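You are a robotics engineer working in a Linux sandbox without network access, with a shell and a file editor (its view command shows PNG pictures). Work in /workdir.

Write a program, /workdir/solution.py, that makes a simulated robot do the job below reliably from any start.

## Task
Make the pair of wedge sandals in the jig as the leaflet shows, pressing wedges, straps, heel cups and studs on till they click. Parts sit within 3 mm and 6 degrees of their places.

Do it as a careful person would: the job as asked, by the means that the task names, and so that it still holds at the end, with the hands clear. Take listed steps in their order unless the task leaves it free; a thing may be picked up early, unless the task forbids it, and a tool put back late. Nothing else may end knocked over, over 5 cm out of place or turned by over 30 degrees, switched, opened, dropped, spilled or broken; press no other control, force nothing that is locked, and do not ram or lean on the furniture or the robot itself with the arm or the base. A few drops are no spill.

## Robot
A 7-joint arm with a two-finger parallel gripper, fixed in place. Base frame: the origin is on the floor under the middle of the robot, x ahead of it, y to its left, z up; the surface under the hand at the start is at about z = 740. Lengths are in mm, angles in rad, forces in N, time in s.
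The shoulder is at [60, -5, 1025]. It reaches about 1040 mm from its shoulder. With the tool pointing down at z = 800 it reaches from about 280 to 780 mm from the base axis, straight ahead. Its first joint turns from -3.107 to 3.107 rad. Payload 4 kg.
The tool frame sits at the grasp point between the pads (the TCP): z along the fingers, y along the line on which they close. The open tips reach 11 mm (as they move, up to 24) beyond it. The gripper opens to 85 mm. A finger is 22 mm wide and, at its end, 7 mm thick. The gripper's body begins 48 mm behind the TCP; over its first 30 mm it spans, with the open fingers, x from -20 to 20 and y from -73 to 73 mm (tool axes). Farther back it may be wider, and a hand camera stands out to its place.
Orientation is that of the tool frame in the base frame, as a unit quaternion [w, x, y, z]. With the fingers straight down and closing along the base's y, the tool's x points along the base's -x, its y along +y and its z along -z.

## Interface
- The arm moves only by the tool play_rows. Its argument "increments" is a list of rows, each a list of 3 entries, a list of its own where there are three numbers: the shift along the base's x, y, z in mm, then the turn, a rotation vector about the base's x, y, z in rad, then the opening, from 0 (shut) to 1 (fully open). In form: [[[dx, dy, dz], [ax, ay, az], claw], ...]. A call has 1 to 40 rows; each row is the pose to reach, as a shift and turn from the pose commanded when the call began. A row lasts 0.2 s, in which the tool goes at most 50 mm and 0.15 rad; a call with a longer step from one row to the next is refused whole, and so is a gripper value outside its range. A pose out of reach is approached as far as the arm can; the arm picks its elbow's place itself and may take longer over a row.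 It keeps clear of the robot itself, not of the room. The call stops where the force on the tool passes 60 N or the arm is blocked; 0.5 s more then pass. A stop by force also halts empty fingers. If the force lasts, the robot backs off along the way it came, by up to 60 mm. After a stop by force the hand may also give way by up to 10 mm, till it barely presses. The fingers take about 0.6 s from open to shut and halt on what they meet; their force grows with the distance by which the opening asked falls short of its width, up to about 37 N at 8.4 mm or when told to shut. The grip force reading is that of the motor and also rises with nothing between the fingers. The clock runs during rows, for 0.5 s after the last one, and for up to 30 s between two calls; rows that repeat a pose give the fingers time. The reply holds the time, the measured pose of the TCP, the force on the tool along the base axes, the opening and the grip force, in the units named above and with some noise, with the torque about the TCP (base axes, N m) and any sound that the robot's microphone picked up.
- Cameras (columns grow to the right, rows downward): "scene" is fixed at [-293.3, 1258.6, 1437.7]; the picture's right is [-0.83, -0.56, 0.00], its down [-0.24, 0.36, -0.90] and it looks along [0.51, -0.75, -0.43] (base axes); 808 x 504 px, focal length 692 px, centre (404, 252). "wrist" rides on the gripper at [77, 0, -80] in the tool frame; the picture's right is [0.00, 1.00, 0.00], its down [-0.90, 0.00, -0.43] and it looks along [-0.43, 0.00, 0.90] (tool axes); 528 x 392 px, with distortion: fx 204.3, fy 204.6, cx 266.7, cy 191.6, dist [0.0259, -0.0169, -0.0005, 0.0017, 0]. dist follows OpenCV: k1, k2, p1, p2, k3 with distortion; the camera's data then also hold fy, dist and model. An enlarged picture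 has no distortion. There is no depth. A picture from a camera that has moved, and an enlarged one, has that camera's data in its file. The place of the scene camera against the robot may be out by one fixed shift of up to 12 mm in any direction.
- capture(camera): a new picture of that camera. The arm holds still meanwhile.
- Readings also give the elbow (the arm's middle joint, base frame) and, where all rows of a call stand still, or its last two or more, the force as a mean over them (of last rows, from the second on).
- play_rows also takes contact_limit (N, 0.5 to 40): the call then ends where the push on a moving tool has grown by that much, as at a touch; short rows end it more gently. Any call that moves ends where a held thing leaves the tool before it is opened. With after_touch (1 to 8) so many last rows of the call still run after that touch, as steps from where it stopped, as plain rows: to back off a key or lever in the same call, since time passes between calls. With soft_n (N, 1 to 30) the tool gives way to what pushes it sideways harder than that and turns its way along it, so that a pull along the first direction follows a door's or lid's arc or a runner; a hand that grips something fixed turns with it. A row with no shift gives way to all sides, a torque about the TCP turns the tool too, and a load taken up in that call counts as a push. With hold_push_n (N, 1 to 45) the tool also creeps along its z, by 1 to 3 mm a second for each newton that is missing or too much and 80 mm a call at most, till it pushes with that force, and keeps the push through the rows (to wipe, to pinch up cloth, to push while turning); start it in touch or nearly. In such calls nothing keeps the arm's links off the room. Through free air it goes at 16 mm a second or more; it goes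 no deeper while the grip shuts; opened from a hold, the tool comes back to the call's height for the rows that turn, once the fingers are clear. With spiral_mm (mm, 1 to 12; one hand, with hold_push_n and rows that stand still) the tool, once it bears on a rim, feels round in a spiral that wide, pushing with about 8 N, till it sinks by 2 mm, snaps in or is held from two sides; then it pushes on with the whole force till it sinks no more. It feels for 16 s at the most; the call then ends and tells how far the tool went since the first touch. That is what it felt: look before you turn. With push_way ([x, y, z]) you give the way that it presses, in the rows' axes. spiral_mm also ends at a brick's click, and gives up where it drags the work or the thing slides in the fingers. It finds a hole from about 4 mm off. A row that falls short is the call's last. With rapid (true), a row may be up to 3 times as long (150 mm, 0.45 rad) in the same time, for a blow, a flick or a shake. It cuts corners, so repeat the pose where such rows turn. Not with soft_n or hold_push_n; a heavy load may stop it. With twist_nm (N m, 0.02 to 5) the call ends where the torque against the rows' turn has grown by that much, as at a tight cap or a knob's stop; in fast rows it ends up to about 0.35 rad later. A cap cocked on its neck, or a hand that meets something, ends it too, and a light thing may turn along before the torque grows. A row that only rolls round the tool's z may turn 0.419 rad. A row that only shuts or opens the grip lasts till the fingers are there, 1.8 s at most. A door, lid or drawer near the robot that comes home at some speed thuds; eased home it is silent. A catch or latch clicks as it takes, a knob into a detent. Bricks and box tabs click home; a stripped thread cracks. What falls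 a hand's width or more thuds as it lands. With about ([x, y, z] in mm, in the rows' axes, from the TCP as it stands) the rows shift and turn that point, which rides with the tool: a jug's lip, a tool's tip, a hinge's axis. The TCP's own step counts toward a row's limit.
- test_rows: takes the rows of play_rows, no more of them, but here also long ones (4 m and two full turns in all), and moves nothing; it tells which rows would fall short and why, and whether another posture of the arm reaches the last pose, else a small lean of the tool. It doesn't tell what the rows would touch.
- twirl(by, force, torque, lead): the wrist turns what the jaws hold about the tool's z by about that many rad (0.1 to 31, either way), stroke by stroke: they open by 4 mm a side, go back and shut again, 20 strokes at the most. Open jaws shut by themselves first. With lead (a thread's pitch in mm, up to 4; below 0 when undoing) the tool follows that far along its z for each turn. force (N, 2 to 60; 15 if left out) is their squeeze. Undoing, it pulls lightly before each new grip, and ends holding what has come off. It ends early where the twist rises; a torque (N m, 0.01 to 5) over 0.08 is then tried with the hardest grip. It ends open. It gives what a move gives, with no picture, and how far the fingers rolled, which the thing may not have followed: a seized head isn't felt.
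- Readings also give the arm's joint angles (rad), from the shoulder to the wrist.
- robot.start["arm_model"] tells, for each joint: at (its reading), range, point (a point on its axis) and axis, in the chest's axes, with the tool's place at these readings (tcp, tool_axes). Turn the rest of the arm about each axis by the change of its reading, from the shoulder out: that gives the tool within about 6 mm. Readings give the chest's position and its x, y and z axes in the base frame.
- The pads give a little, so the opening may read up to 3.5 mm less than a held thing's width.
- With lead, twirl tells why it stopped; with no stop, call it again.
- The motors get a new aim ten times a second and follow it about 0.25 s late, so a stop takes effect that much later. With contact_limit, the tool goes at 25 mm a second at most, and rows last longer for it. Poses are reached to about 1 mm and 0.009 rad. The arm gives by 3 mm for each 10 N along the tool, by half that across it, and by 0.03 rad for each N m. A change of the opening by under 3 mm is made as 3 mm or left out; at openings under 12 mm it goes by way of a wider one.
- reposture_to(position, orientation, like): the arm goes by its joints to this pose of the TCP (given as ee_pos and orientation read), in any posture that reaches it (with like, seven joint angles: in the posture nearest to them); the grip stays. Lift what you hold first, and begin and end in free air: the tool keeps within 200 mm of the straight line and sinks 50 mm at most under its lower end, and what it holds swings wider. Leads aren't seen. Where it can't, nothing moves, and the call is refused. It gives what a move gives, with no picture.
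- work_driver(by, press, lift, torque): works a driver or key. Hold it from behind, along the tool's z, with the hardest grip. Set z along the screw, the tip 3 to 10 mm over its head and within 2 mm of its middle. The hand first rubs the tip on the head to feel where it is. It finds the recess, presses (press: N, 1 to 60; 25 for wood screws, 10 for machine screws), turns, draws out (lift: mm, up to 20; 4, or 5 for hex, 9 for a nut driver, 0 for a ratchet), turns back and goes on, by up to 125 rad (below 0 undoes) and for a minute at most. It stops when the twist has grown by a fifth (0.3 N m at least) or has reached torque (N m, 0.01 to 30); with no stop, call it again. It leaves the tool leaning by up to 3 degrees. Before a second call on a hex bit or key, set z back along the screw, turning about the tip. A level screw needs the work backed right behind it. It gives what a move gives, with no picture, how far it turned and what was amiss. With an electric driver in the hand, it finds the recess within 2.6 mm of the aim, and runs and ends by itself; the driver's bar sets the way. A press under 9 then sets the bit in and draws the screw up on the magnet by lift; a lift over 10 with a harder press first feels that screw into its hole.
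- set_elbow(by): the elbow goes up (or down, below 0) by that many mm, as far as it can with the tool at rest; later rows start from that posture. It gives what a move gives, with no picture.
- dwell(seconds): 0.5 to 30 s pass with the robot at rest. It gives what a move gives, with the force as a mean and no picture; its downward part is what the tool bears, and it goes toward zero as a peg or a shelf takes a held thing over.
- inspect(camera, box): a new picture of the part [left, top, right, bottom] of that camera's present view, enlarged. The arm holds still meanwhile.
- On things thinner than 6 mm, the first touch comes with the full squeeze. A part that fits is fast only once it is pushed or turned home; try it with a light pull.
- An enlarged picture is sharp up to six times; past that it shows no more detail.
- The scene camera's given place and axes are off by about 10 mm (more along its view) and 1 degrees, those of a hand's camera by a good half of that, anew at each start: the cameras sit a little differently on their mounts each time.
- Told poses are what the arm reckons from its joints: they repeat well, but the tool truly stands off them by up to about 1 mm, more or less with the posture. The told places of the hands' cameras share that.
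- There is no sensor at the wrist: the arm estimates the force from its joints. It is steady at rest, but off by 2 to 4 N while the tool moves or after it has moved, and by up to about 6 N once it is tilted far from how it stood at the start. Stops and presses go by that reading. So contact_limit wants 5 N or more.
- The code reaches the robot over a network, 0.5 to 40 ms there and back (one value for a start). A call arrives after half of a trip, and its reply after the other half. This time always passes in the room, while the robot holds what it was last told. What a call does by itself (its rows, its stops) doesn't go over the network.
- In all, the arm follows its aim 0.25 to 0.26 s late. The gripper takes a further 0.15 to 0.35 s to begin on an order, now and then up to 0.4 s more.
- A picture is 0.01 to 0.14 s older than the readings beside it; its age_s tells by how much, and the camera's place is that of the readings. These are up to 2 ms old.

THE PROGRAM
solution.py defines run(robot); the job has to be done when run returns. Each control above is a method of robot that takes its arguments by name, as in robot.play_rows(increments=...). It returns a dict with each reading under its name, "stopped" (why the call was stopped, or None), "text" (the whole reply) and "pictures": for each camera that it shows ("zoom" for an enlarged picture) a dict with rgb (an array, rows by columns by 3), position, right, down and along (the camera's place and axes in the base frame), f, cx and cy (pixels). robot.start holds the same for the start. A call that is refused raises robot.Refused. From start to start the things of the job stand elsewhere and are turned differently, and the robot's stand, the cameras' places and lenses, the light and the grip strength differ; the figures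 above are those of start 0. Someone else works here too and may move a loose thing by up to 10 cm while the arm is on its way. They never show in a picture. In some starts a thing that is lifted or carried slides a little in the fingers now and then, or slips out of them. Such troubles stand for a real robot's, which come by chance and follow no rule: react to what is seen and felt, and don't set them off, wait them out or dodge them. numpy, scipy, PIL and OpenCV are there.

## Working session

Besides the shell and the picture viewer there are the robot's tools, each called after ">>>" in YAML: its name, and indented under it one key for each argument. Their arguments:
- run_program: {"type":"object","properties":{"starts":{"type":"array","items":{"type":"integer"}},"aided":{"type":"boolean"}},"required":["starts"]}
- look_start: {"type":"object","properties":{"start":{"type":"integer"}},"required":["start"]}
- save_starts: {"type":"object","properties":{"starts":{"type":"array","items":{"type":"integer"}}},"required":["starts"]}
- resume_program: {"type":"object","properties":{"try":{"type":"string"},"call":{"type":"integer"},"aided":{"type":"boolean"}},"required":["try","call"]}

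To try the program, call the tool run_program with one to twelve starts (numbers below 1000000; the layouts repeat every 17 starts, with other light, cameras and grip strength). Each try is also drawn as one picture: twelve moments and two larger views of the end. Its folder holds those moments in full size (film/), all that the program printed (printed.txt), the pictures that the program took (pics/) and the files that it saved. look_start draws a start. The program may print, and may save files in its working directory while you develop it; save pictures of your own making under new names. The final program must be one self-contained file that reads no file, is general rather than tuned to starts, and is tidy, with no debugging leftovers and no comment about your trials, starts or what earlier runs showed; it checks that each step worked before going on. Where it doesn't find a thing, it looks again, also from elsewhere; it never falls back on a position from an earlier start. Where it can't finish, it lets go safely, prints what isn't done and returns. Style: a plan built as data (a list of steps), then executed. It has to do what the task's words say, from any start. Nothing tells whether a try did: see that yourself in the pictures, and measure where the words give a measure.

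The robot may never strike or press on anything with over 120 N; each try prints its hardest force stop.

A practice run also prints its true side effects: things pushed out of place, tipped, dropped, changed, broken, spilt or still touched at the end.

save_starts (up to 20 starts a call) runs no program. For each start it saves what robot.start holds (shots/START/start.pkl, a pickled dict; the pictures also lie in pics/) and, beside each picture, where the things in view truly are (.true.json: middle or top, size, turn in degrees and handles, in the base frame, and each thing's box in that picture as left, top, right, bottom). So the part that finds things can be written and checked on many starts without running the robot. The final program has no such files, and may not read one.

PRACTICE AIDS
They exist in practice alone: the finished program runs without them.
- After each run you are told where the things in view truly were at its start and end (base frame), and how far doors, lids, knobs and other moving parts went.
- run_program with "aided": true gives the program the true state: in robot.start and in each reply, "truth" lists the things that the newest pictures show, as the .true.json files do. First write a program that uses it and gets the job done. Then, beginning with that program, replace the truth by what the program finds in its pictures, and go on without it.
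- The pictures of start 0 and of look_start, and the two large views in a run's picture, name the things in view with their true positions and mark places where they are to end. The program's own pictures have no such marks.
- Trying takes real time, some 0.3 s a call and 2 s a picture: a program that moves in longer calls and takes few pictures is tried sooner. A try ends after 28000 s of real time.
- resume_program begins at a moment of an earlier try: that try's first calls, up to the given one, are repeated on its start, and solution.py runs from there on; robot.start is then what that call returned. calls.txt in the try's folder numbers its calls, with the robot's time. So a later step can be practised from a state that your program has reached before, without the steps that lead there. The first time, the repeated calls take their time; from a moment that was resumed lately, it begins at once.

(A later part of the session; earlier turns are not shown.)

```bash
cd /workdir; cat dev/ed.py dev/lib.py dev/debug.py dev/run_steps.py dev/x3.py dev/t45.py dev/t47.py dev/t49.py; grep -n "Terrain(" src/*.py
```

```text
def sub(path, a, b, n=1):
    path = '/workdir/' + path
    s=open(path).read(); assert a in s, (path,a); open(path,'w').write(s.replace(a,b,n))
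def span(path, a, b, new):
    path = '/workdir/' + path
    s=open(path).read(); i=s.index(a); j=s.index(b,i+1) if b else len(s); open(path,'w').write(s[:i]+new+s[j:])
import glob,sys,pickle,json,time
for _f in sorted(glob.glob('/workdir/src/*.py')): exec(compile(open(_f).read(),_f,'exec'))
sys.path.insert(0,'/workdir'); from mont import mont
np.set_printoptions(precision=2,suppress=True,linewidth=170)
def draw(view,rgb,things,scale=1.0,label=True):
    im=cv2.resize(np.ascontiguousarray(rgb[...,::-1]),None,fx=scale,fy=scale,interpolation=cv2.INTER_CUBIC)
    for t in things:
        if not view.inside(view.pixels(apply(t.pose,t.kind.corners))).any(): continue
        P=view.edges(t.kind,t.pose,[])[0]
        for u in view.pixels(apply(t.pose,P)): cv2.circle(im,tuple(((u+.5)*scale*8-4).astype(int)),5,(0,255,0),-1,cv2.LINE_AA,3)
        u=view.pixels(t.centre)*scale
        if label and abs(u).max()<3000: cv2.putText(im,''.join(w[:3] for w in t.kind.name.split())+f' {t.support:.2f}',(int(u[0])-30,int(u[1])),0,0.4,(0,255,255),1,cv2.LINE_AA)
    return im
def describe(t):
    return f"{t.kind.name:16s} c={t.centre.round(1)} yaw={np.degrees(heading(t.pose)):.1f} tilt={np.degrees(np.arccos(np.clip(t.pose[2,2],-1,1))):.1f} sup={t.support:.2f} seen={t.seen:.2f}"
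def state(path):
    d=pickle.load(open(glob.glob(path)[0],'rb')); s=Scene(); s.floor=d['floor']
    s.loose=[Thing(KINDS[n],*r) for n,*r in d['loose']]; s.fixed=[Thing(KINDS[n],p) for n,p in d['fixed']]
    j=Job.__new__(Job); j.scene=s; j.jig=s.fixed[0]; return j
def topmap(terrain, marks=(), path='/workdir/tmp/a.png', scale=1.0):
    h=terrain.heights[1]; im=cv2.applyColorMap((np.sqrt(((h-terrain.floor)/120).clip(0,1))*255).astype(np.uint8),cv2.COLORMAP_JET)
    for m in marks:
        c=(np.array(m[:2])-terrain.origin).astype(int); cv2.circle(im,(int(c[1]),int(c[0])),6,(255,255,255),2)
    im=np.ascontiguousarray(im[::-1,::-1]); im=cv2.resize(im,None,fx=scale,fy=scale)
    if path: cv2.imwrite(path,im)
    return im
def logview(run,i):
    e=pickle.load(open(glob.glob(f'/workdir/runs/{run}*/log.pkl')[0],'rb'))[i]
    return View(e['pic'],e['tool']@e['mount'],e['fingers'].astype(float),e['blue']),e

# ---- DEBUG
import pickle, time as _time, traceback, os
np.set_printoptions(precision=2, suppress=True, linewidth=200)
LOG = []
_trace = open('trace.txt', 'w', buffering=1)
def trace(*a):
    _print(*a, file=_trace)
def describe(t):
    return f"{t.kind.name:16s} c={t.centre.round(1)} yaw={np.degrees(heading(t.pose)):.1f} tilt={np.degrees(np.arccos(np.clip(t.pose[2,2],-1,1))):.1f} sup={t.support:.2f} seen={t.seen:.2f}"
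def dpose(p):
    return f"{p[:3,3].round(2)} {np.degrees(rotation_vector(p)).round(2)}"
SKIP = ('stopped','text','time','ee_pos','orientation','force','moment','grip_width','grip_force','joint angles','elbow','chest position','chest axes','pictures','truth')
class Spy:
    def __init__(s, robot):
        s.robot, s.start, s.Refused, s.n, s.t = robot, robot.start, robot.Refused, 0, 0.
    def __getattr__(s, name):
        def call(**kw):
            r = getattr(s.robot, name)(**kw); s.n += 1; s.last = r; s.t = r.get('time', s.t)
            if name != 'inspect':
                extra = {k: v for k, v in r.items() if k not in SKIP and 'stops so far' not in k and 'allow' not in k and not k.startswith('stopped') and k != 'mean force'}
                opts = {k: v for k, v in kw.items() if k not in ('increments','position','orientation','like')}
                inc = kw.get('increments'); d = f" d={np.round(inc[-1][0],1)}" if inc else ''
                trace(f"   #{s.n} {s.t:.1f}s {name[:4]}[{len(inc or [])}]{d} {opts or ''} p={r['ee_pos']} F={r['force']} w={r['grip_width']}/{r['grip_force']:.0f} {'q='+str(np.round(r['joint angles'],1)) if len(inc or [0]*9)>7 and not opts else ''} {(r['stopped'] or '')[:60]} {extra or ''}")
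            return r
        return call
_view = Arm.view
def view_logged(self, points=None):
    v = _view(self, points); r = self.robot.last
    e = dict(n=self.robot.n, pic=r['pictures']['zoom'], tool=self.tool, mount=self.mount, width=self.width, fingers=v.fingers.astype(np.float32), blue=v.blue, q=self.joints, fits=[])
    LOG.append(e); v.entry = e; trace(f"   #{self.robot.n} view {len(LOG)-1} f={v.f:.0f}")
    return v
Arm.view = view_logged
_cal = calibrated
def calibrated(sightings, mount):
    m, j, e = _cal(sightings, mount); d = inverse(mount) @ m
    trace('CAL', [round(float(s.support), 2) for _, s in sightings], d[:3, 3], rotation_vector(d) * 1e3, 'jig', j[:3, 3], rotation_vector(j) * 57.3, 'worst', round(e, 1))
    return m, j, e
def _wrap(cls, name, before=None, after=None):
    f = getattr(cls, name, None)
    if f is None: return
    def g(self, *a, **k):
        memo = before(self, *a, **k) if before else None
        r = f(self, *a, **k)
        if after: after(self, r, memo, *a, **k)
        return r
    setattr(cls, name, g)
def _upd(self, r, old, view, *a, **k):
    view.entry['fits'] += [(t.kind.name, t.pose, t.support) for t in self.loose]
    for t in self.loose:
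        if t not in old: trace('      + ' + describe(t))
        elif mismatch(t.kind, old[t], t.pose) > 3: trace(f'      ~ {mismatch(t.kind, old[t], t.pose):.1f} ' + describe(t))
    for t in old:
        if t not in self.loose: trace('      - ' + describe(t))
_wrap(Scene, 'hunt', lambda self, v, k: _time.process_time(), lambda self, r, t0, v, k: trace(f'      HUNT {k.name} {_time.process_time()-t0:.0f}s', [describe(t) for t in r]))
_wrap(Scene, 'update', lambda self, *a, **k: {t: t.pose for t in self.loose}, _upd)
def _load(self, view, old, *a, **k):
    l = self.arm.load; view.entry['fits'].append((l.kind.name, self.arm.tool @ l.pose, l.support))
    trace(f'      load sup={l.support:.2f} moved {(l.pose[:3,3]-old[:3,3]).round(2)} {np.degrees(rotation_vector(l.pose @ inverse(old))).round(1)}')
_wrap(Job, 'check_load', lambda self, *a, **k: self.arm.load.pose, _load)
def _corr(self, r, memo, view, step, part):
    seat = self.base_of(step).pose @ step.seat
    trace('      base', dpose(inverse(seat) @ r @ seat))
_wrap(Job, 'correction', None, _corr)
_fit = View.fit
def _corr_fit(self, kind, guess, spread, *a):
    t = _fit(self, kind, guess, spread, *a)
    if spread is LEVEL: trace(f'      levelfit {kind.name} sup={t.support:.2f} seen={t.seen:.2f} off={kind.offset(guess, t.pose):.1f}'); self.entry['fits'].append((kind.name, t.pose, t.support))
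    return t
View.fit = _corr_fit
_wrap(Job, 'reach_for', lambda self, t, g: trace(f'  PICK {describe(t)} w={g.width:.1f} lean={np.degrees(np.arccos(-(t.pose@g.pose)[2,2].clip(-1,1))):.0f} goal={(t.pose@g.pose)[:3,3]}'))
_wrap(Job, 'rest', lambda self, m: trace(f'  REST {dpose(m.goal)} price={m.price:.1f} goal={(m.goal@m.grasp.pose)[:3,3]}'))
_wrap(Job, 'aim', None, lambda self, r, memo, *a: trace('  AIM REPLAN') if r is None else trace(f'  AIMED goal={r[:3,3]} off {(self.arm.tool[:3,3]-r[:3,3]).round(2)} {np.degrees(rotation_vector(self.arm.tool@inverse(r))).round(2)}'))
def _obs(self, r, memo, step, seat):
    LOG[-1]['fits'].append((r.kind.name, r.pose, r.support))
    trace(f'  SEEN {dpose(inverse(seat) @ r.pose)} mis={r.kind.offset(seat, r.pose):.1f} sup={r.support:.2f}')
_wrap(Job, 'observe', None, _obs)
def snapshot(job, tag):
    a = job.arm
    pickle.dump(dict(n=a.robot.n, mount=a.mount, blue=a.blue, lens=a.lens, opening=a.opening, floor=job.scene.floor,
        loose=[(t.kind.name, t.pose, t.support, t.seen) for t in job.scene.loose], fixed=[(t.kind.name, t.pose) for t in job.scene.fixed]), open(f'state_{tag}.pkl', 'wb'))
def restore(robot, path):
    d = pickle.load(open(path, 'rb'))
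    start = dict(robot.start); start['pictures'] = {'wrist': d['lens']}
    spy = Spy(robot); spy.start = start; spy.n = d['n']
    job = Job(spy); a = job.arm; a.mount, a.blue, a.opening = d['mount'], d['blue'], d['opening']
    job.scene.floor = d['floor']; job.scene.loose = [Thing(KINDS[n], *r) for n, *r in d['loose']]; job.scene.fixed = [Thing(KINDS[n], p) for n, p in d['fixed']]
    job.jig = job.scene.fixed[0]
    return job
def _do(self, step):
    i = [s.title for s in PLAN].index(step.title); snapshot(self, i)
    trace(f'STEP {i} {step.title} call={self.arm.robot.n} t={self.arm.robot.t:.0f} cpu={_time.process_time():.0f}')
_wrap(Job, 'do', _do)
_print = print
def print(*a):
    _print(*a); trace('!!', *a)
def dump():
    pickle.dump(LOG, open('log.pkl', 'wb'))
_run = run
def _rev(self, r, memo):
    trace('REVIEW', [s.title for s in r])
_wrap(Job, 'review', lambda self: snapshot(self, 20), _rev)
def run(robot):
    try:
        if not RESUME and LAST == 20: return _run(Spy(robot))
        if RESUME: job = restore(robot, f'/workdir/runs/{RESUME}/state_{FIRST}.pkl')
        else:
            job = Job(Spy(robot)); job.calibrate(); job.survey()
        for step in PLAN[FIRST:LAST]: job.do(step)
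        if LAST == 20: job.review()
        snapshot(job, LAST); trace('END call', job.arm.robot.n)
    except Exception:
        trace(traceback.format_exc()); _print(traceback.format_exc()[-150:])
    finally:
        dump()
# injected drops: DROPS maps a part of the step title to how many times it is dropped
DROPS = dict(eval(open('/workdir/tmp/drops.txt').read())); _play = Arm.play; _rng = np.random.default_rng(int.from_bytes(os.getcwd().encode()[-12:], 'little') % 2**32); CUR = ['']
_wrap(Job, 'do', lambda self, step: CUR.__setitem__(0, step.title))
def play(self, poses, **options):
    key = next((k for k, n in DROPS.items() if k in CUR[0] and n > 0), None)
    if key and not options and self.holding and len(poses) >= 6 and _rng.random() < (0.4 if "strap" in CUR[0] else 0.8):
        DROPS[key] -= 1; k = int(_rng.integers(2, len(poses) - 2))
        if k > 16: _play(self, poses[:k - 12]); poses = poses[k - 12:]; k = 12
        batch = poses[:k + 4]
        rows = [[(p[:3, 3] - self.aim[:3, 3]).tolist(), rotation_vector(p @ inverse(self.aim)).tolist(), float((self.opening if i < k else min(self.width + 14, 85)) / WIDEST)] for i, p in enumerate(batch)]
        self.read(self.robot.play_rows(increments=rows)); self.aim = batch[-1].copy(); self.held_width = np.inf
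        return 'INJECTED: the held thing left the tool'
    return _play(self, poses, **options)
Arm.play = play
exec(open('/workdir/dev/t44.py').read().split("if __name__")[0])
def why(j,t,r):
    sc=j.scene; K=t.kind; terrain=sc.terrain(t); gs=grasps_on(K,t.pose,sc.level(K,t.pose)); print(len(gs),'grasps, level',sc.level(K,t.pose))
    tools=np.array([t.pose@g.pose for g in gs]); op=fingers(FINGER_POINTS,np.array([g.opening for g in gs])); sh=fingers(FINGER_POINTS,np.array([g.width for g in gs]))
    me=Terrain([t],terrain.floor)
    C=dict(selff=me.clearance(placed(tools,op),1)>0,selfb=me.clearance(placed(tools,BODY_POINTS),1)>4,lean=tools[:,2,2]<-.5,reach=reachable(tools)&reachable(shift(z=70)@tools),tips=terrain.clearance(placed(tools,np.hstack([op,sh])),1)>0,body=terrain.clearance(placed(tools,BODY_POINTS),8)>5)
    for k,c in C.items(): print(k,c.sum(),'only blocker',(np.all([x for n,x in C.items() if n!=k],0)&~c).sum())
    ok=np.all(list(C.values()),0); print('all',ok.sum())
    return gs,C
if __name__=='__main__':
  for a in (('043_start33',13,127,'heel cup'),('043_start37',19,336,'stud')):
    j,t,r,e=plan(*a); gs,C=why(j,t,r); pickle.dump(t.pose,open(f'tmp/pose_{a[0]}.pkl','wb'))
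# where drops happen, in the jig frame
exec(open('/workdir/dev/lib.py').read()); import re
for run in sorted(sum((glob.glob(f'runs/{a}*') for a in sys.argv[1:]),[])):
    jig=state(run+'/state_0.pkl').jig.pose; L=open(run+'/trace.txt').read().split('\n')
    num=lambda s: np.array([float(x) for x in re.findall(r'-?\d+\.?\d*',s)])
    for i,l in enumerate(L):
        if l.startswith('!!') and 'left the tool' in l and 'strap' in l:
            prev=[x for x in L[:i] if ' p=[' in x][-2:]; p0,p1=[apply(inverse(jig),num(re.search(r' p=\[(.*?)\]',x)[1])) for x in prev]
            k=next((n for n,x in enumerate(L[i:]) if 'PICK' in x or x.startswith('STEP')),None); nxt=L[i+k] if k else ''
            c=apply(inverse(jig),num(re.search(r'c=\[(.*?)\]',nxt)[1])).round() if 'PICK' in nxt else None
            found=any(' + ' in x and l[3:].split(':')[0].split()[-2] in x for x in L[i:i+(k or 0)])
            print(run[5:],l[3:].split(':')[0],'INJ' if 'INJ' in l else 'nat',p0.round(),'->',p1.round(),'then',c if found else 'LOST', 'thud' if any('thud' in x for x in L[i-1:i+3]) else '')
exec(open('/workdir/dev/t45.py').read().split("if __name__")[0])
j=state('runs/044_start42/state_13.pkl'); sc=j.scene; K=KINDS['heel cup']; e=pickle.load(open('runs/044_start42/log.pkl','rb'))[199]
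t=[Thing(K,p,s) for n,p,s in e['fits'] if n=='heel cup'][0]; sc.loose=[x for x in sc.loose if x.kind is not K]+[t]; print(describe(t),t.pose); r=j.route(PLAN[13]); gs,C=why(j,t,r)
pickle.dump(t.pose,open('tmp/pose_044_start42.pkl','wb'))
src/e_scene.py:39:    return Terrain([Thing(kind, np.eye(4))], -1000.0)
src/e_scene.py:57:        return Terrain([t for t in self.loose + self.fixed if t not in without], self.floor)
src/g_planner.py:66:        itself = Terrain([Thing(kind, DOWN @ inverse(grasp.pose))], -1000.0)
src/g_planner.py:79:    itself, starts = Terrain([Thing(kind, poses[0])], terrain.floor), poses[0] @ [grasp.start for grasp in grasps]
```

```bash
cd /workdir; cat src/c_parts.py
```

```text
# --------------------------------------------------------------------------------- parts
# Frame of the left sandal: x to its right, y to the toe, z up. The right one is its mirror.

MIRROR = np.diag([-1.0, 1, 1, 1])
SIDES = {"left": np.eye(4), "right": MIRROR}
SOLE = np.array([
    1.1, -116.0, 6.4, -114.8, 11.5, -112.8, 16.3, -109.8, 20.5, -105.7, 23.4, -101.1, 25.1,
    -95.9, 26.6, -89.4, 27.5, -82.3, 27.2, -73.8, 26.2, -62.4, 24.7, -49.1, 22.5, -36.5, 21.1,
    -27.3, 21.0, -18.7, 21.9, -9.0, 23.4, 1.5, 24.9, 9.3, 28.5, 17.3, 33.4, 27.9, 35.9, 36.5,
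    38.4, 46.6, 39.9, 55.7, 40.4, 65.0, 40.3, 74.8, 39.3, 83.2, 37.4, 90.4, 34.7, 97.5, 31.8,
    103.2, 28.0, 108.2, 22.8, 112.1, 17.8, 114.5, 12.7, 116.1, 8.0, 116.0, 2.9, 115.2, -3.1,
    112.7, -9.5, 109.2, -15.7, 104.6, -21.6, 99.2, -26.6, 92.9, -30.8, 86.3, -34.0, 79.2, -36.9,
    70.7, -39.2, 61.7, -40.3, 54.0, -40.4, 45.8, -39.4, 35.1, -38.2, 24.2, -35.5, 11.9, -33.4,
    -0.4, -31.8, -12.5, -31.3, -22.1, -31.2, -37.4, -31.2, -51.8, -31.5, -67.2, -31.9, -79.4,
    -31.3, -87.5, -29.7, -94.8, -27.8, -100.8, -24.7, -105.8, -20.3, -110.0, -15.0, -113.3,
    -9.9, -115.1, -4.1, -116.0]).reshape(-1, 2)
SOLE_PINS = (-2.65, -61.9), (-1.84, 35.9)
SOLE_IN_JIG = shift(x=-57.75)
JIG_PINS = ((-59.9, -120.5), (-92.1, -94.85), (-27.6, -94.85), (-91.8, 89.8), (-15.25, 89.8),
            (-47.9, 120.4))
JIG_THICKNESS = 10.2
NOTCHES = (((-44.33, -23.42, 17.66), (3.6, 22.46, 20.88), (57.43, 80.37, 34.16)),
           ((-44.33, -23.42, -26.85), (3.6, 22.46, -30.21), (45.51, 68.36, -32.84)))
NOTCH_FLOOR, HEEL_LEDGE = 7.52, 25.62
HEEL_CENTRE, HEEL_RADIUS, HEEL_END = (-2.15, -86.84), 23.54, -75.86
STITCHES = level(circle(27.8, 120)[75:106], 37.3)  # on the heel cup's back, under its top rim only
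CUP_OVERTURNED = shift(z=41.9) @ turn(y=np.pi)
TOE_SKEW = 0.171
RACK_TABS = ((-135.5, 8.1), (-135.5, -20), (-64.6, 20.1), (-64.6, -7.8), (-22.6, 12), (-22.6, -12),
             (32.3, 12), (32.3, -12), (75.7, 13), (75.7, -13), (124.1, 13), (124.1, -13))


def jig_mesh():
    pins = [lathe([(4, 0), (4, 3.83), (1.9, 7.16)], 12).moved(shift(*at)) for at in JIG_PINS]
    clamp = prism(rectangle(-143, -121.2, -59, -39), -JIG_THICKNESS, 0).without_edges()
    half = joined([marking(SOLE, 0).moved(SOLE_IN_JIG), clamp] + pins)
    letter = np.array([[-75, 34.1], [-43.6, 34.1], [-43.6, 41], [-66.1, 41], [-66.1, 76.1], [-75, 76.1]])
    board = prism(rectangle(-121.14, 121.14, -129.24, 128.9), -JIG_THICKNESS, 0)
    return board + half + half.moved(MIRROR) + marking(letter, 0)


def outsole_mesh():
    pin = lathe([(3.5, 8), (3.5, 22), (1.45, 25)], 16)
    return joined([prism(SOLE, 0.6, 8, 0.8)] + [pin.moved(shift(*at)) for at in SOLE_PINS])


def midsole_mesh():
    return joined([prism(SOLE, 0.6, 9, 0.8)] + [marking(circle(3.78) + at, 9) for at in SOLE_PINS])


def wedge_mesh():
    """A base plate, a ledge for the heel cup and the notched, sloping body."""
    toe = np.argmax(SOLE[:, 1])
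    flanks = SOLE[:toe + 1], np.vstack([SOLE[:1], SOLE[:toe - 1:-1]])
    rims, ledges = [], []
    for flank, notches in zip(flanks, NOTCHES):
        def edge(y):
            return np.interp(y, flank[:, 1], flank[:, 0]), y, 1
        rim, last = [edge(HEEL_END)], HEEL_END
        for start, end, wall in notches:
            rim += [(x, y, 1) for x, y in flank if last + 2 < y < start - 2]
            rim += [edge(start), (wall, start, 0), (wall, end, 0), edge(end)]
            last = end
        rims.append(rim + [(x, y, 1) for x, y in flank if y > last + 2])
        ledges.append([(x, y) for x, y in flank if y < HEEL_END - 2] + [edge(HEEL_END + 1)[:2]])
    arc = -circle(HEEL_RADIUS, 28)[:15] + HEEL_CENTRE
    core = level(np.vstack([[arc[0, 0], HEEL_END], arc, [arc[-1, 0], HEEL_END]]), 0)
    plan = np.vstack([core, rims[0], rims[1][-2::-1]])
    outline, bevel = plan[:, :2], 1.22 * plan[:, 2]
    fall = np.clip((outline[:, 1] + 70.04) / 114.48, 0, 1)
    top = 35.64 - 18.08 * fall ** 2 * (3 - 2 * fall)
    face = inset(outline, bevel)
    corner = (bevel > 0) & (np.roll(bevel, 1) * np.roll(bevel, -1) == 0)
    face[corner] = outline[corner] - np.sign(outline[corner]) * [1.22, 0]
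    body = loft([level(outline, 0.76), level(outline, top - bevel - 0.01), level(face, top)])
    ledge = inset(np.array(ledges[1][:0:-1] + ledges[0]), 0.08)
    return body + prism(inset(SOLE, 0.08), 0.8, NOTCH_FLOOR) + prism(ledge, 3, HEEL_LEDGE)


def toe_strap_mesh():
    skew = np.eye(4)
    skew[1, 0] = TOE_SKEW
    post = lathe([(2.33, 44), (2.33, 62.25), (0.95, 64.2)], 16)
    collar = lathe([(7.94, 43.1), (7.94, 44.75)])
    return arch(75.4, 43.6, 31.7, 22.05, 3.75, 0.5).moved(skew) + collar + post


def heel_cup_mesh():
    return arch(55.6, 37.7, 27.75, 41.9, 3.84, 0.5).moved(shift(0, 9.95, 20.95) @ turn(x=np.pi / 2))


def flower_mesh(petals, at, length, width, waist, top, hub, hub_top):
    oval = circle(1, 14) * [width, length]
    petal = loft([level(oval * size + [0, at], z) for size, z in ((0.78, 0), (1, waist), (0.8, top))])
    ring = joined([petal.moved(turn(z=2 * np.pi * k / petals)) for k in range(petals)])
    return ring + prism(circle(hub, 24), 0, hub_top) + marking(circle(2.93), hub_top)


def stud_mesh():
    body = lathe([(7.45, 0), (7.45, 8.82), (5.75, 11.79), (3, 12.8)], 24)
    return body + marking(circle(5.77, 24), 11.81) + marking(circle(3.5), 0).moved(turn(x=np.pi))


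def rack_mesh():
    tabs = [prism(rectangle(-6.9, 6.9, -1.7, 1.7) + at, 4.1, 13) for at in RACK_TABS]
    return joined([prism(rectangle(-151.65, 151.65, -26.8, 26.8), 0, 4.1)] + tabs)


def slab(x0, x1, y0, y1, height):
    """A box in small facets, so that a camera close by still sees most of them whole."""
    corners = rectangle(x0, x1, y0, y1)
    outline = np.vstack([np.linspace(a, b, 5)[:-1] for a, b in zip(corners, np.roll(corners, -1, 0))])
    return loft([level(outline, z) for z in np.linspace(0, height, 5)])


def leaflet_mesh():
    foot = prism(rectangle(-180, 180, 10, 150), 0, 3).without_edges()
    return slab(-210, 210, 0, 4, 298).moved(shift(z=9.1) @ turn(x=-0.54)) + foot


def cloud(mesh):
    """Points on the surface, about a millimetre apart."""
    random = np.random.default_rng(0)
    a, b, c = mesh.triangles.transpose(1, 0, 2)
    area = np.linalg.norm(np.cross(b - a, c - a), axis=1)
    chosen = random.choice(len(a), min(int(area.sum() / 2), 100000), p=area / area.sum())
    faces = (random.dirichlet([1, 1, 1], len(chosen))[..., None] * mesh.triangles[chosen]).sum(1)
    start, along = mesh.edges[:, 0], mesh.edges[:, 1] - mesh.edges[:, 0]
    count = np.ceil(np.linalg.norm(along, axis=1) / 1.5).astype(int)
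    share = np.concatenate([np.arange(n) / n for n in count if n])[:, None]
    return np.vstack([faces, np.repeat(start, count, 0) + np.repeat(along, count, 0) * share])


def spaced(points, spacing):
    """The numbers of some points, one from each cell of a grid."""
    cells = np.floor(points / spacing) @ 4096.0 ** np.arange(points.shape[1])
    return np.unique(cells, return_index=True)[1]


def thinned(points, spacing):
    return points[spaced(points, spacing)]


class Pinch(NamedTuple):
    """The pads close along `axis` on what lies within `reach` of `point`, `depth` from their tips."""
    point: tuple
    axis: tuple
    reach: float
    depth: float
    price: float = 0.0
    to_seat: bool = True


class Press(NamedTuple):
    """The fingertips, this far open along the thing's x, bear down on both sides of `point`."""
    point: tuple
    opening: float = 0.0


class Kind:
    """A sort of thing.

    turns: in how many turns about its z it looks the same. downs: which of its directions
    may point down when it is laid out or set down; falls: and which else after a fall.
    pinches: the ways to hold it. press: the way to push it home. seat_lean: how far the
    fingers may lean while they put it on the sandal. give: by what share of its width a
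    soft thing is squeezed.
    """

    def __init__(self, name, mesh, colour, turns=1, downs=(-UP,), falls=(), pinches=(), press=None,
                 seat_lean=0.3, give=0.0):
        self.name, self.mesh, self.colour = name, mesh, colour
        self.downs, self.falls = unit(downs), [unit(down) for down in falls]
        self.pinches, self.press, self.seat_lean, self.give = pinches, press, seat_lean, give
        self.symmetries = [turn(z=2 * np.pi * k / turns) for k in range(turns)]
        self.points = cloud(mesh)
        self.corners = np.unique(mesh.triangles.reshape(-1, 3).round(3), axis=0)
        self.centre = (self.corners.min(0) + self.corners.max(0)) / 2
        if turns > 1:
            self.centre[:2] = 0
        self.radius = np.linalg.norm(self.corners - self.centre, axis=1).max()
        self.solid, self.tiny = self.radius > 100, self.radius < 12
        self.area = min(4 * len(thinned(apply(align(down, -UP), self.points)[:, :2], 2))
                        for down in self.downs)

    def offset(self, seat, pose):
        """How far it is off its seat: at its centre, in height at any point, or by its turn."""
        error = inverse(seat) @ pose
        spin = 0 if len(self.symmetries) > 2 else abs(heading(error))
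        return max(np.linalg.norm(apply(error, self.centre) - self.centre), 35 * spin,
                   abs(apply(error, self.corners) - self.corners)[:, 2].max())

    def outline(self, pose, margin):
        """Points round it at this pose, with a margin."""
        return apply(pose, self.centre + (self.corners - self.centre) * (1 + margin / self.radius))

    def squeezed(self, tool, share):
        """Its shape when a tool at this pose in its frame has pressed it to a share of its width."""
        kind = copy(self)
        kind.mesh = self.mesh.moved(tool @ np.diag([1, share, 1, 1]) @ inverse(tool))
        return kind

    def facings(self, down, step):
        """The rotations that look different and have this direction pointing down, about a step apart."""
        whole = 2 * np.pi / (len(self.symmetries) if abs(down[2]) > 0.99 else 1)
        return [turn(z=yaw) @ align(down, -UP) for yaw in np.linspace(0, whole, int(np.ceil(whole / step)), False)]

    def standing(self, rotation, spot):
        """The pose with this rotation, its centre over the spot and its lowest point as high."""
        x, y, _ = apply(rotation, self.centre)
        return shift(*spot - np.array([x, y, apply(rotation, self.corners)[:, 2].min()])) @ rotation

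    def resting(self, pose, floor):
        """The pose of rest on the floor that is nearest to this one."""
        downs = np.vstack([apply(pose @ s, [*self.downs, *self.falls]) - pose[:3, 3] for s in self.symmetries])
        rotation = align(downs[np.argmin(downs[:, 2])], -UP) @ frame(pose[:3, :3])
        return self.standing(rotation, [*apply(pose, self.centre)[:2], floor])


def sole_pinches(z, depth):
    places = (-20, 0), (-34, 1), (-8, 1.5), (-52, 2), (-70, 4), (62, 5)
    return [Pinch((0, y, z), (1, 0, 0), 50, depth, price) for y, price in places]


def band(span, height, rise):
    """Places all along the band of an arch, as x and z, with the direction through it."""
    a, b, angle = span / 2 - 2, rise - 2, np.linspace(0, np.pi, 13)
    bow = [(a * np.cos(t), height - rise + b * np.sin(t), (b * np.cos(t), 0, a * np.sin(t))) for t in angle]
    return bow + [(x, z, (x, 0, 0)) for x in (a, -a) for z in np.arange(8, height - rise - 4, 14)]


def band_pinches(span, height, rise, skew=0.0):
    """Pinches on the faces of a strap's band and across its edges, to turn it over."""
    places = band(span, height, rise)
    return ([Pinch((x, skew * x, z), through, 9, 4, 2.5, False) for x, z, through in places]
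            + [Pinch((x, skew * x, z), (-skew, 1, 0), 30, 7, 4, False) for x, z, _ in places[::2]])


def strap(name, colour, span, height, rise, width, thickness, grips):
    legs = [Pinch((0, 0, z), (1, 0, 0), 50, 4, price) for z, price in grips]
    crown = [Pinch((0, 0, height - 2), (0, 1, 0), 30, 7, 4)]
    return Kind(name, arch(span, height, rise, width, thickness, 0.5), colour, turns=2,
                downs=(-UP, (0, -1, 0)), falls=((1, 0, 0), (0.3, 0, 0.95)), seat_lean=0.15,
                pinches=legs + crown + band_pinches(span, height, rise), press=Press((0, 0, height)))


def toe_strap(name, mirror):
    """Its legs are too short to hold in the notches, so it goes to its seat by its crown."""
    skew = TOE_SKEW * mirror[0, 0]
    legs = [Pinch((0, 0, z), (1, 0, 0), 50, 4, price, False) for z, price in ((12.5, 0), (14.5, 2))]
    crown = [Pinch((0, 0, 41.7), (-skew, 1, 0), 30, 7)]
    return Kind(name, toe_strap_mesh().moved(mirror), "red", turns=2,
                downs=(-UP, (skew, -1, 0)), falls=[(0.75, 0, 0.66)], seat_lean=0.15,
                pinches=legs + crown + band_pinches(75.4, 43.6, 31.7, skew), press=Press((0, 0, 44.6), 9))


def flower(name, colour, petals, *shape):
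    pinches = [Pinch((0, 0, shape[3]), (*axis, 0), 30, 2.6, 1.5 * (petals % 2 == k % 2 == 0))
               for k, axis in enumerate(circle(1, 2 * petals)[:petals, ::-1])]
    press = Press((0, 0, shape[-1]), 9)
    return Kind(name, flower_mesh(petals, *shape), colour, petals, pinches=pinches, press=press)


def heel_cup():
    walls = [Pinch((x, 9.95 - z, height), (dx, -dz, 0), 9, 12, 2.5, False)
             for x, z, (dx, _, dz) in band(55.6, 37.7, 27.75) for height in (34, 8)]
    across = [Pinch((0, 2, 26), (1, 0, 0), 50, 8), Pinch((0, 2, 34), (1, 0, 0), 50, 5, 1)]
    return Kind("heel cup", heel_cup_mesh(), "brown", falls=((0, 1, 0), (0, -1, 0), UP), seat_lean=0.15,
                pinches=across + walls, press=Press((0, -2, 41.9), 44), give=0.11)


def stud():
    across = [Pinch((0, 0, 6), (*axis, 0), 20, 3.5) for axis in circle(1, 12)[:6]]
    lengthwise = [Pinch((0, 0, 6), UP, 20, 3.5, 4, False)]
    return Kind("stud", stud_mesh(), "brass", 12, falls=[(1, 0, 0), UP],
                pinches=across + lengthwise, press=Press((0, 0, 12.8)))


def catalogue():
    kinds = [
        Kind("jig", jig_mesh(), "wood"),
        Kind("leaflet", leaflet_mesh(), "pale"),
        Kind("box", slab(-159, 159, -97, 97, 110), "pale", 2),
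        strap("narrow strap", "pale", 59.7, 58.7, 31.87, 18.07, 3.86, ((22, 0), (13, 1), (5, 4))),
        strap("instep strap", "brown", 53.15, 79.7, 31.87, 19.96, 3.8, ((38, 0), (24, 1), (10, 2))),
        heel_cup(),
        flower("large flower", "pink", 7, 14.69, 8.31, 6.93, 3.25, 5.8, 9.63, 6.79),
        flower("small flower", "pale", 6, 9.94, 5.63, 4.71, 2.56, 5.12, 6.53, 6.12),
        stud(),
    ]
    for side, mirror in SIDES.items():
        kinds += [
            Kind(f"{side} rack", rack_mesh().moved(mirror), "wood"),
            Kind(f"{side} outsole", outsole_mesh().moved(mirror), "black",
                 pinches=sole_pinches(5, 3), press=Press((0, -13, 8)), give=0.48),
            Kind(f"{side} midsole", midsole_mesh().moved(mirror), "pale",
                 pinches=sole_pinches(5, 3.2), press=Press((0, -13, 9)), give=0.22),
            Kind(f"{side} wedge", wedge_mesh().moved(mirror), "wood",
                 pinches=sole_pinches(12, 8), press=Press((0, -2, 26.6))),
            toe_strap(f"{side} toe strap", mirror),
        ]
    return {kind.name: kind for kind in kinds}


KINDS = catalogue()
FURNITURE = [KINDS["leaflet"], KINDS["box"]]
LOOSE_KINDS = [kind for kind in KINDS.values() if kind.pinches or "rack" in kind.name]


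class Step(NamedTuple):
    """A part goes to its seat, which is given in the frame of the part `base` that is there already.

    entry: how high over the seat it meets the pins or notches that guide it.
    """
    title: str
    kind: Kind
    base: Kind
    seat: np.ndarray
    entry: float
    clicks: bool


LEAFLET = (
    ("{} outsole", "jig", SOLE_IN_JIG[:3, 3], 7.2, False),
    ("{} midsole", "{} outsole", (0, 0, 8), 17, False),
    ("{} wedge", "{} midsole", (0, 0, 9), 8, True),
    ("{} toe strap", "{} wedge", (0.66, 62.92, NOTCH_FLOOR), 10.1, True),
    ("narrow strap", "{} wedge", (-4.67, 13.03, NOTCH_FLOOR), 15.3, True),
    ("instep strap", "{} wedge", (-4.6, -33.88, NOTCH_FLOOR), 24.8, True),
    ("heel cup", "{} wedge", (*HEEL_CENTRE, HEEL_LEDGE), 10, True),
    ("large flower", "{} toe strap", (0, 0, 44.75), 19.5, False),
    ("small flower", "{} toe strap", (0, 0, 51.54), 12.7, False),
    ("stud", "{} toe strap", (0, 0, 59.7), 4.6, True),
)
PLAN = [Step(f"{side} {name.removeprefix('{} ')}", KINDS[name.format(side)], KINDS[base.format(side)],
             mirror @ shift(*seat) @ mirror, entry, clicks)
        for name, base, seat, entry, clicks in LEAFLET for side, mirror in SIDES.items()]
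NEEDED = Counter(step.kind for step in PLAN)
```

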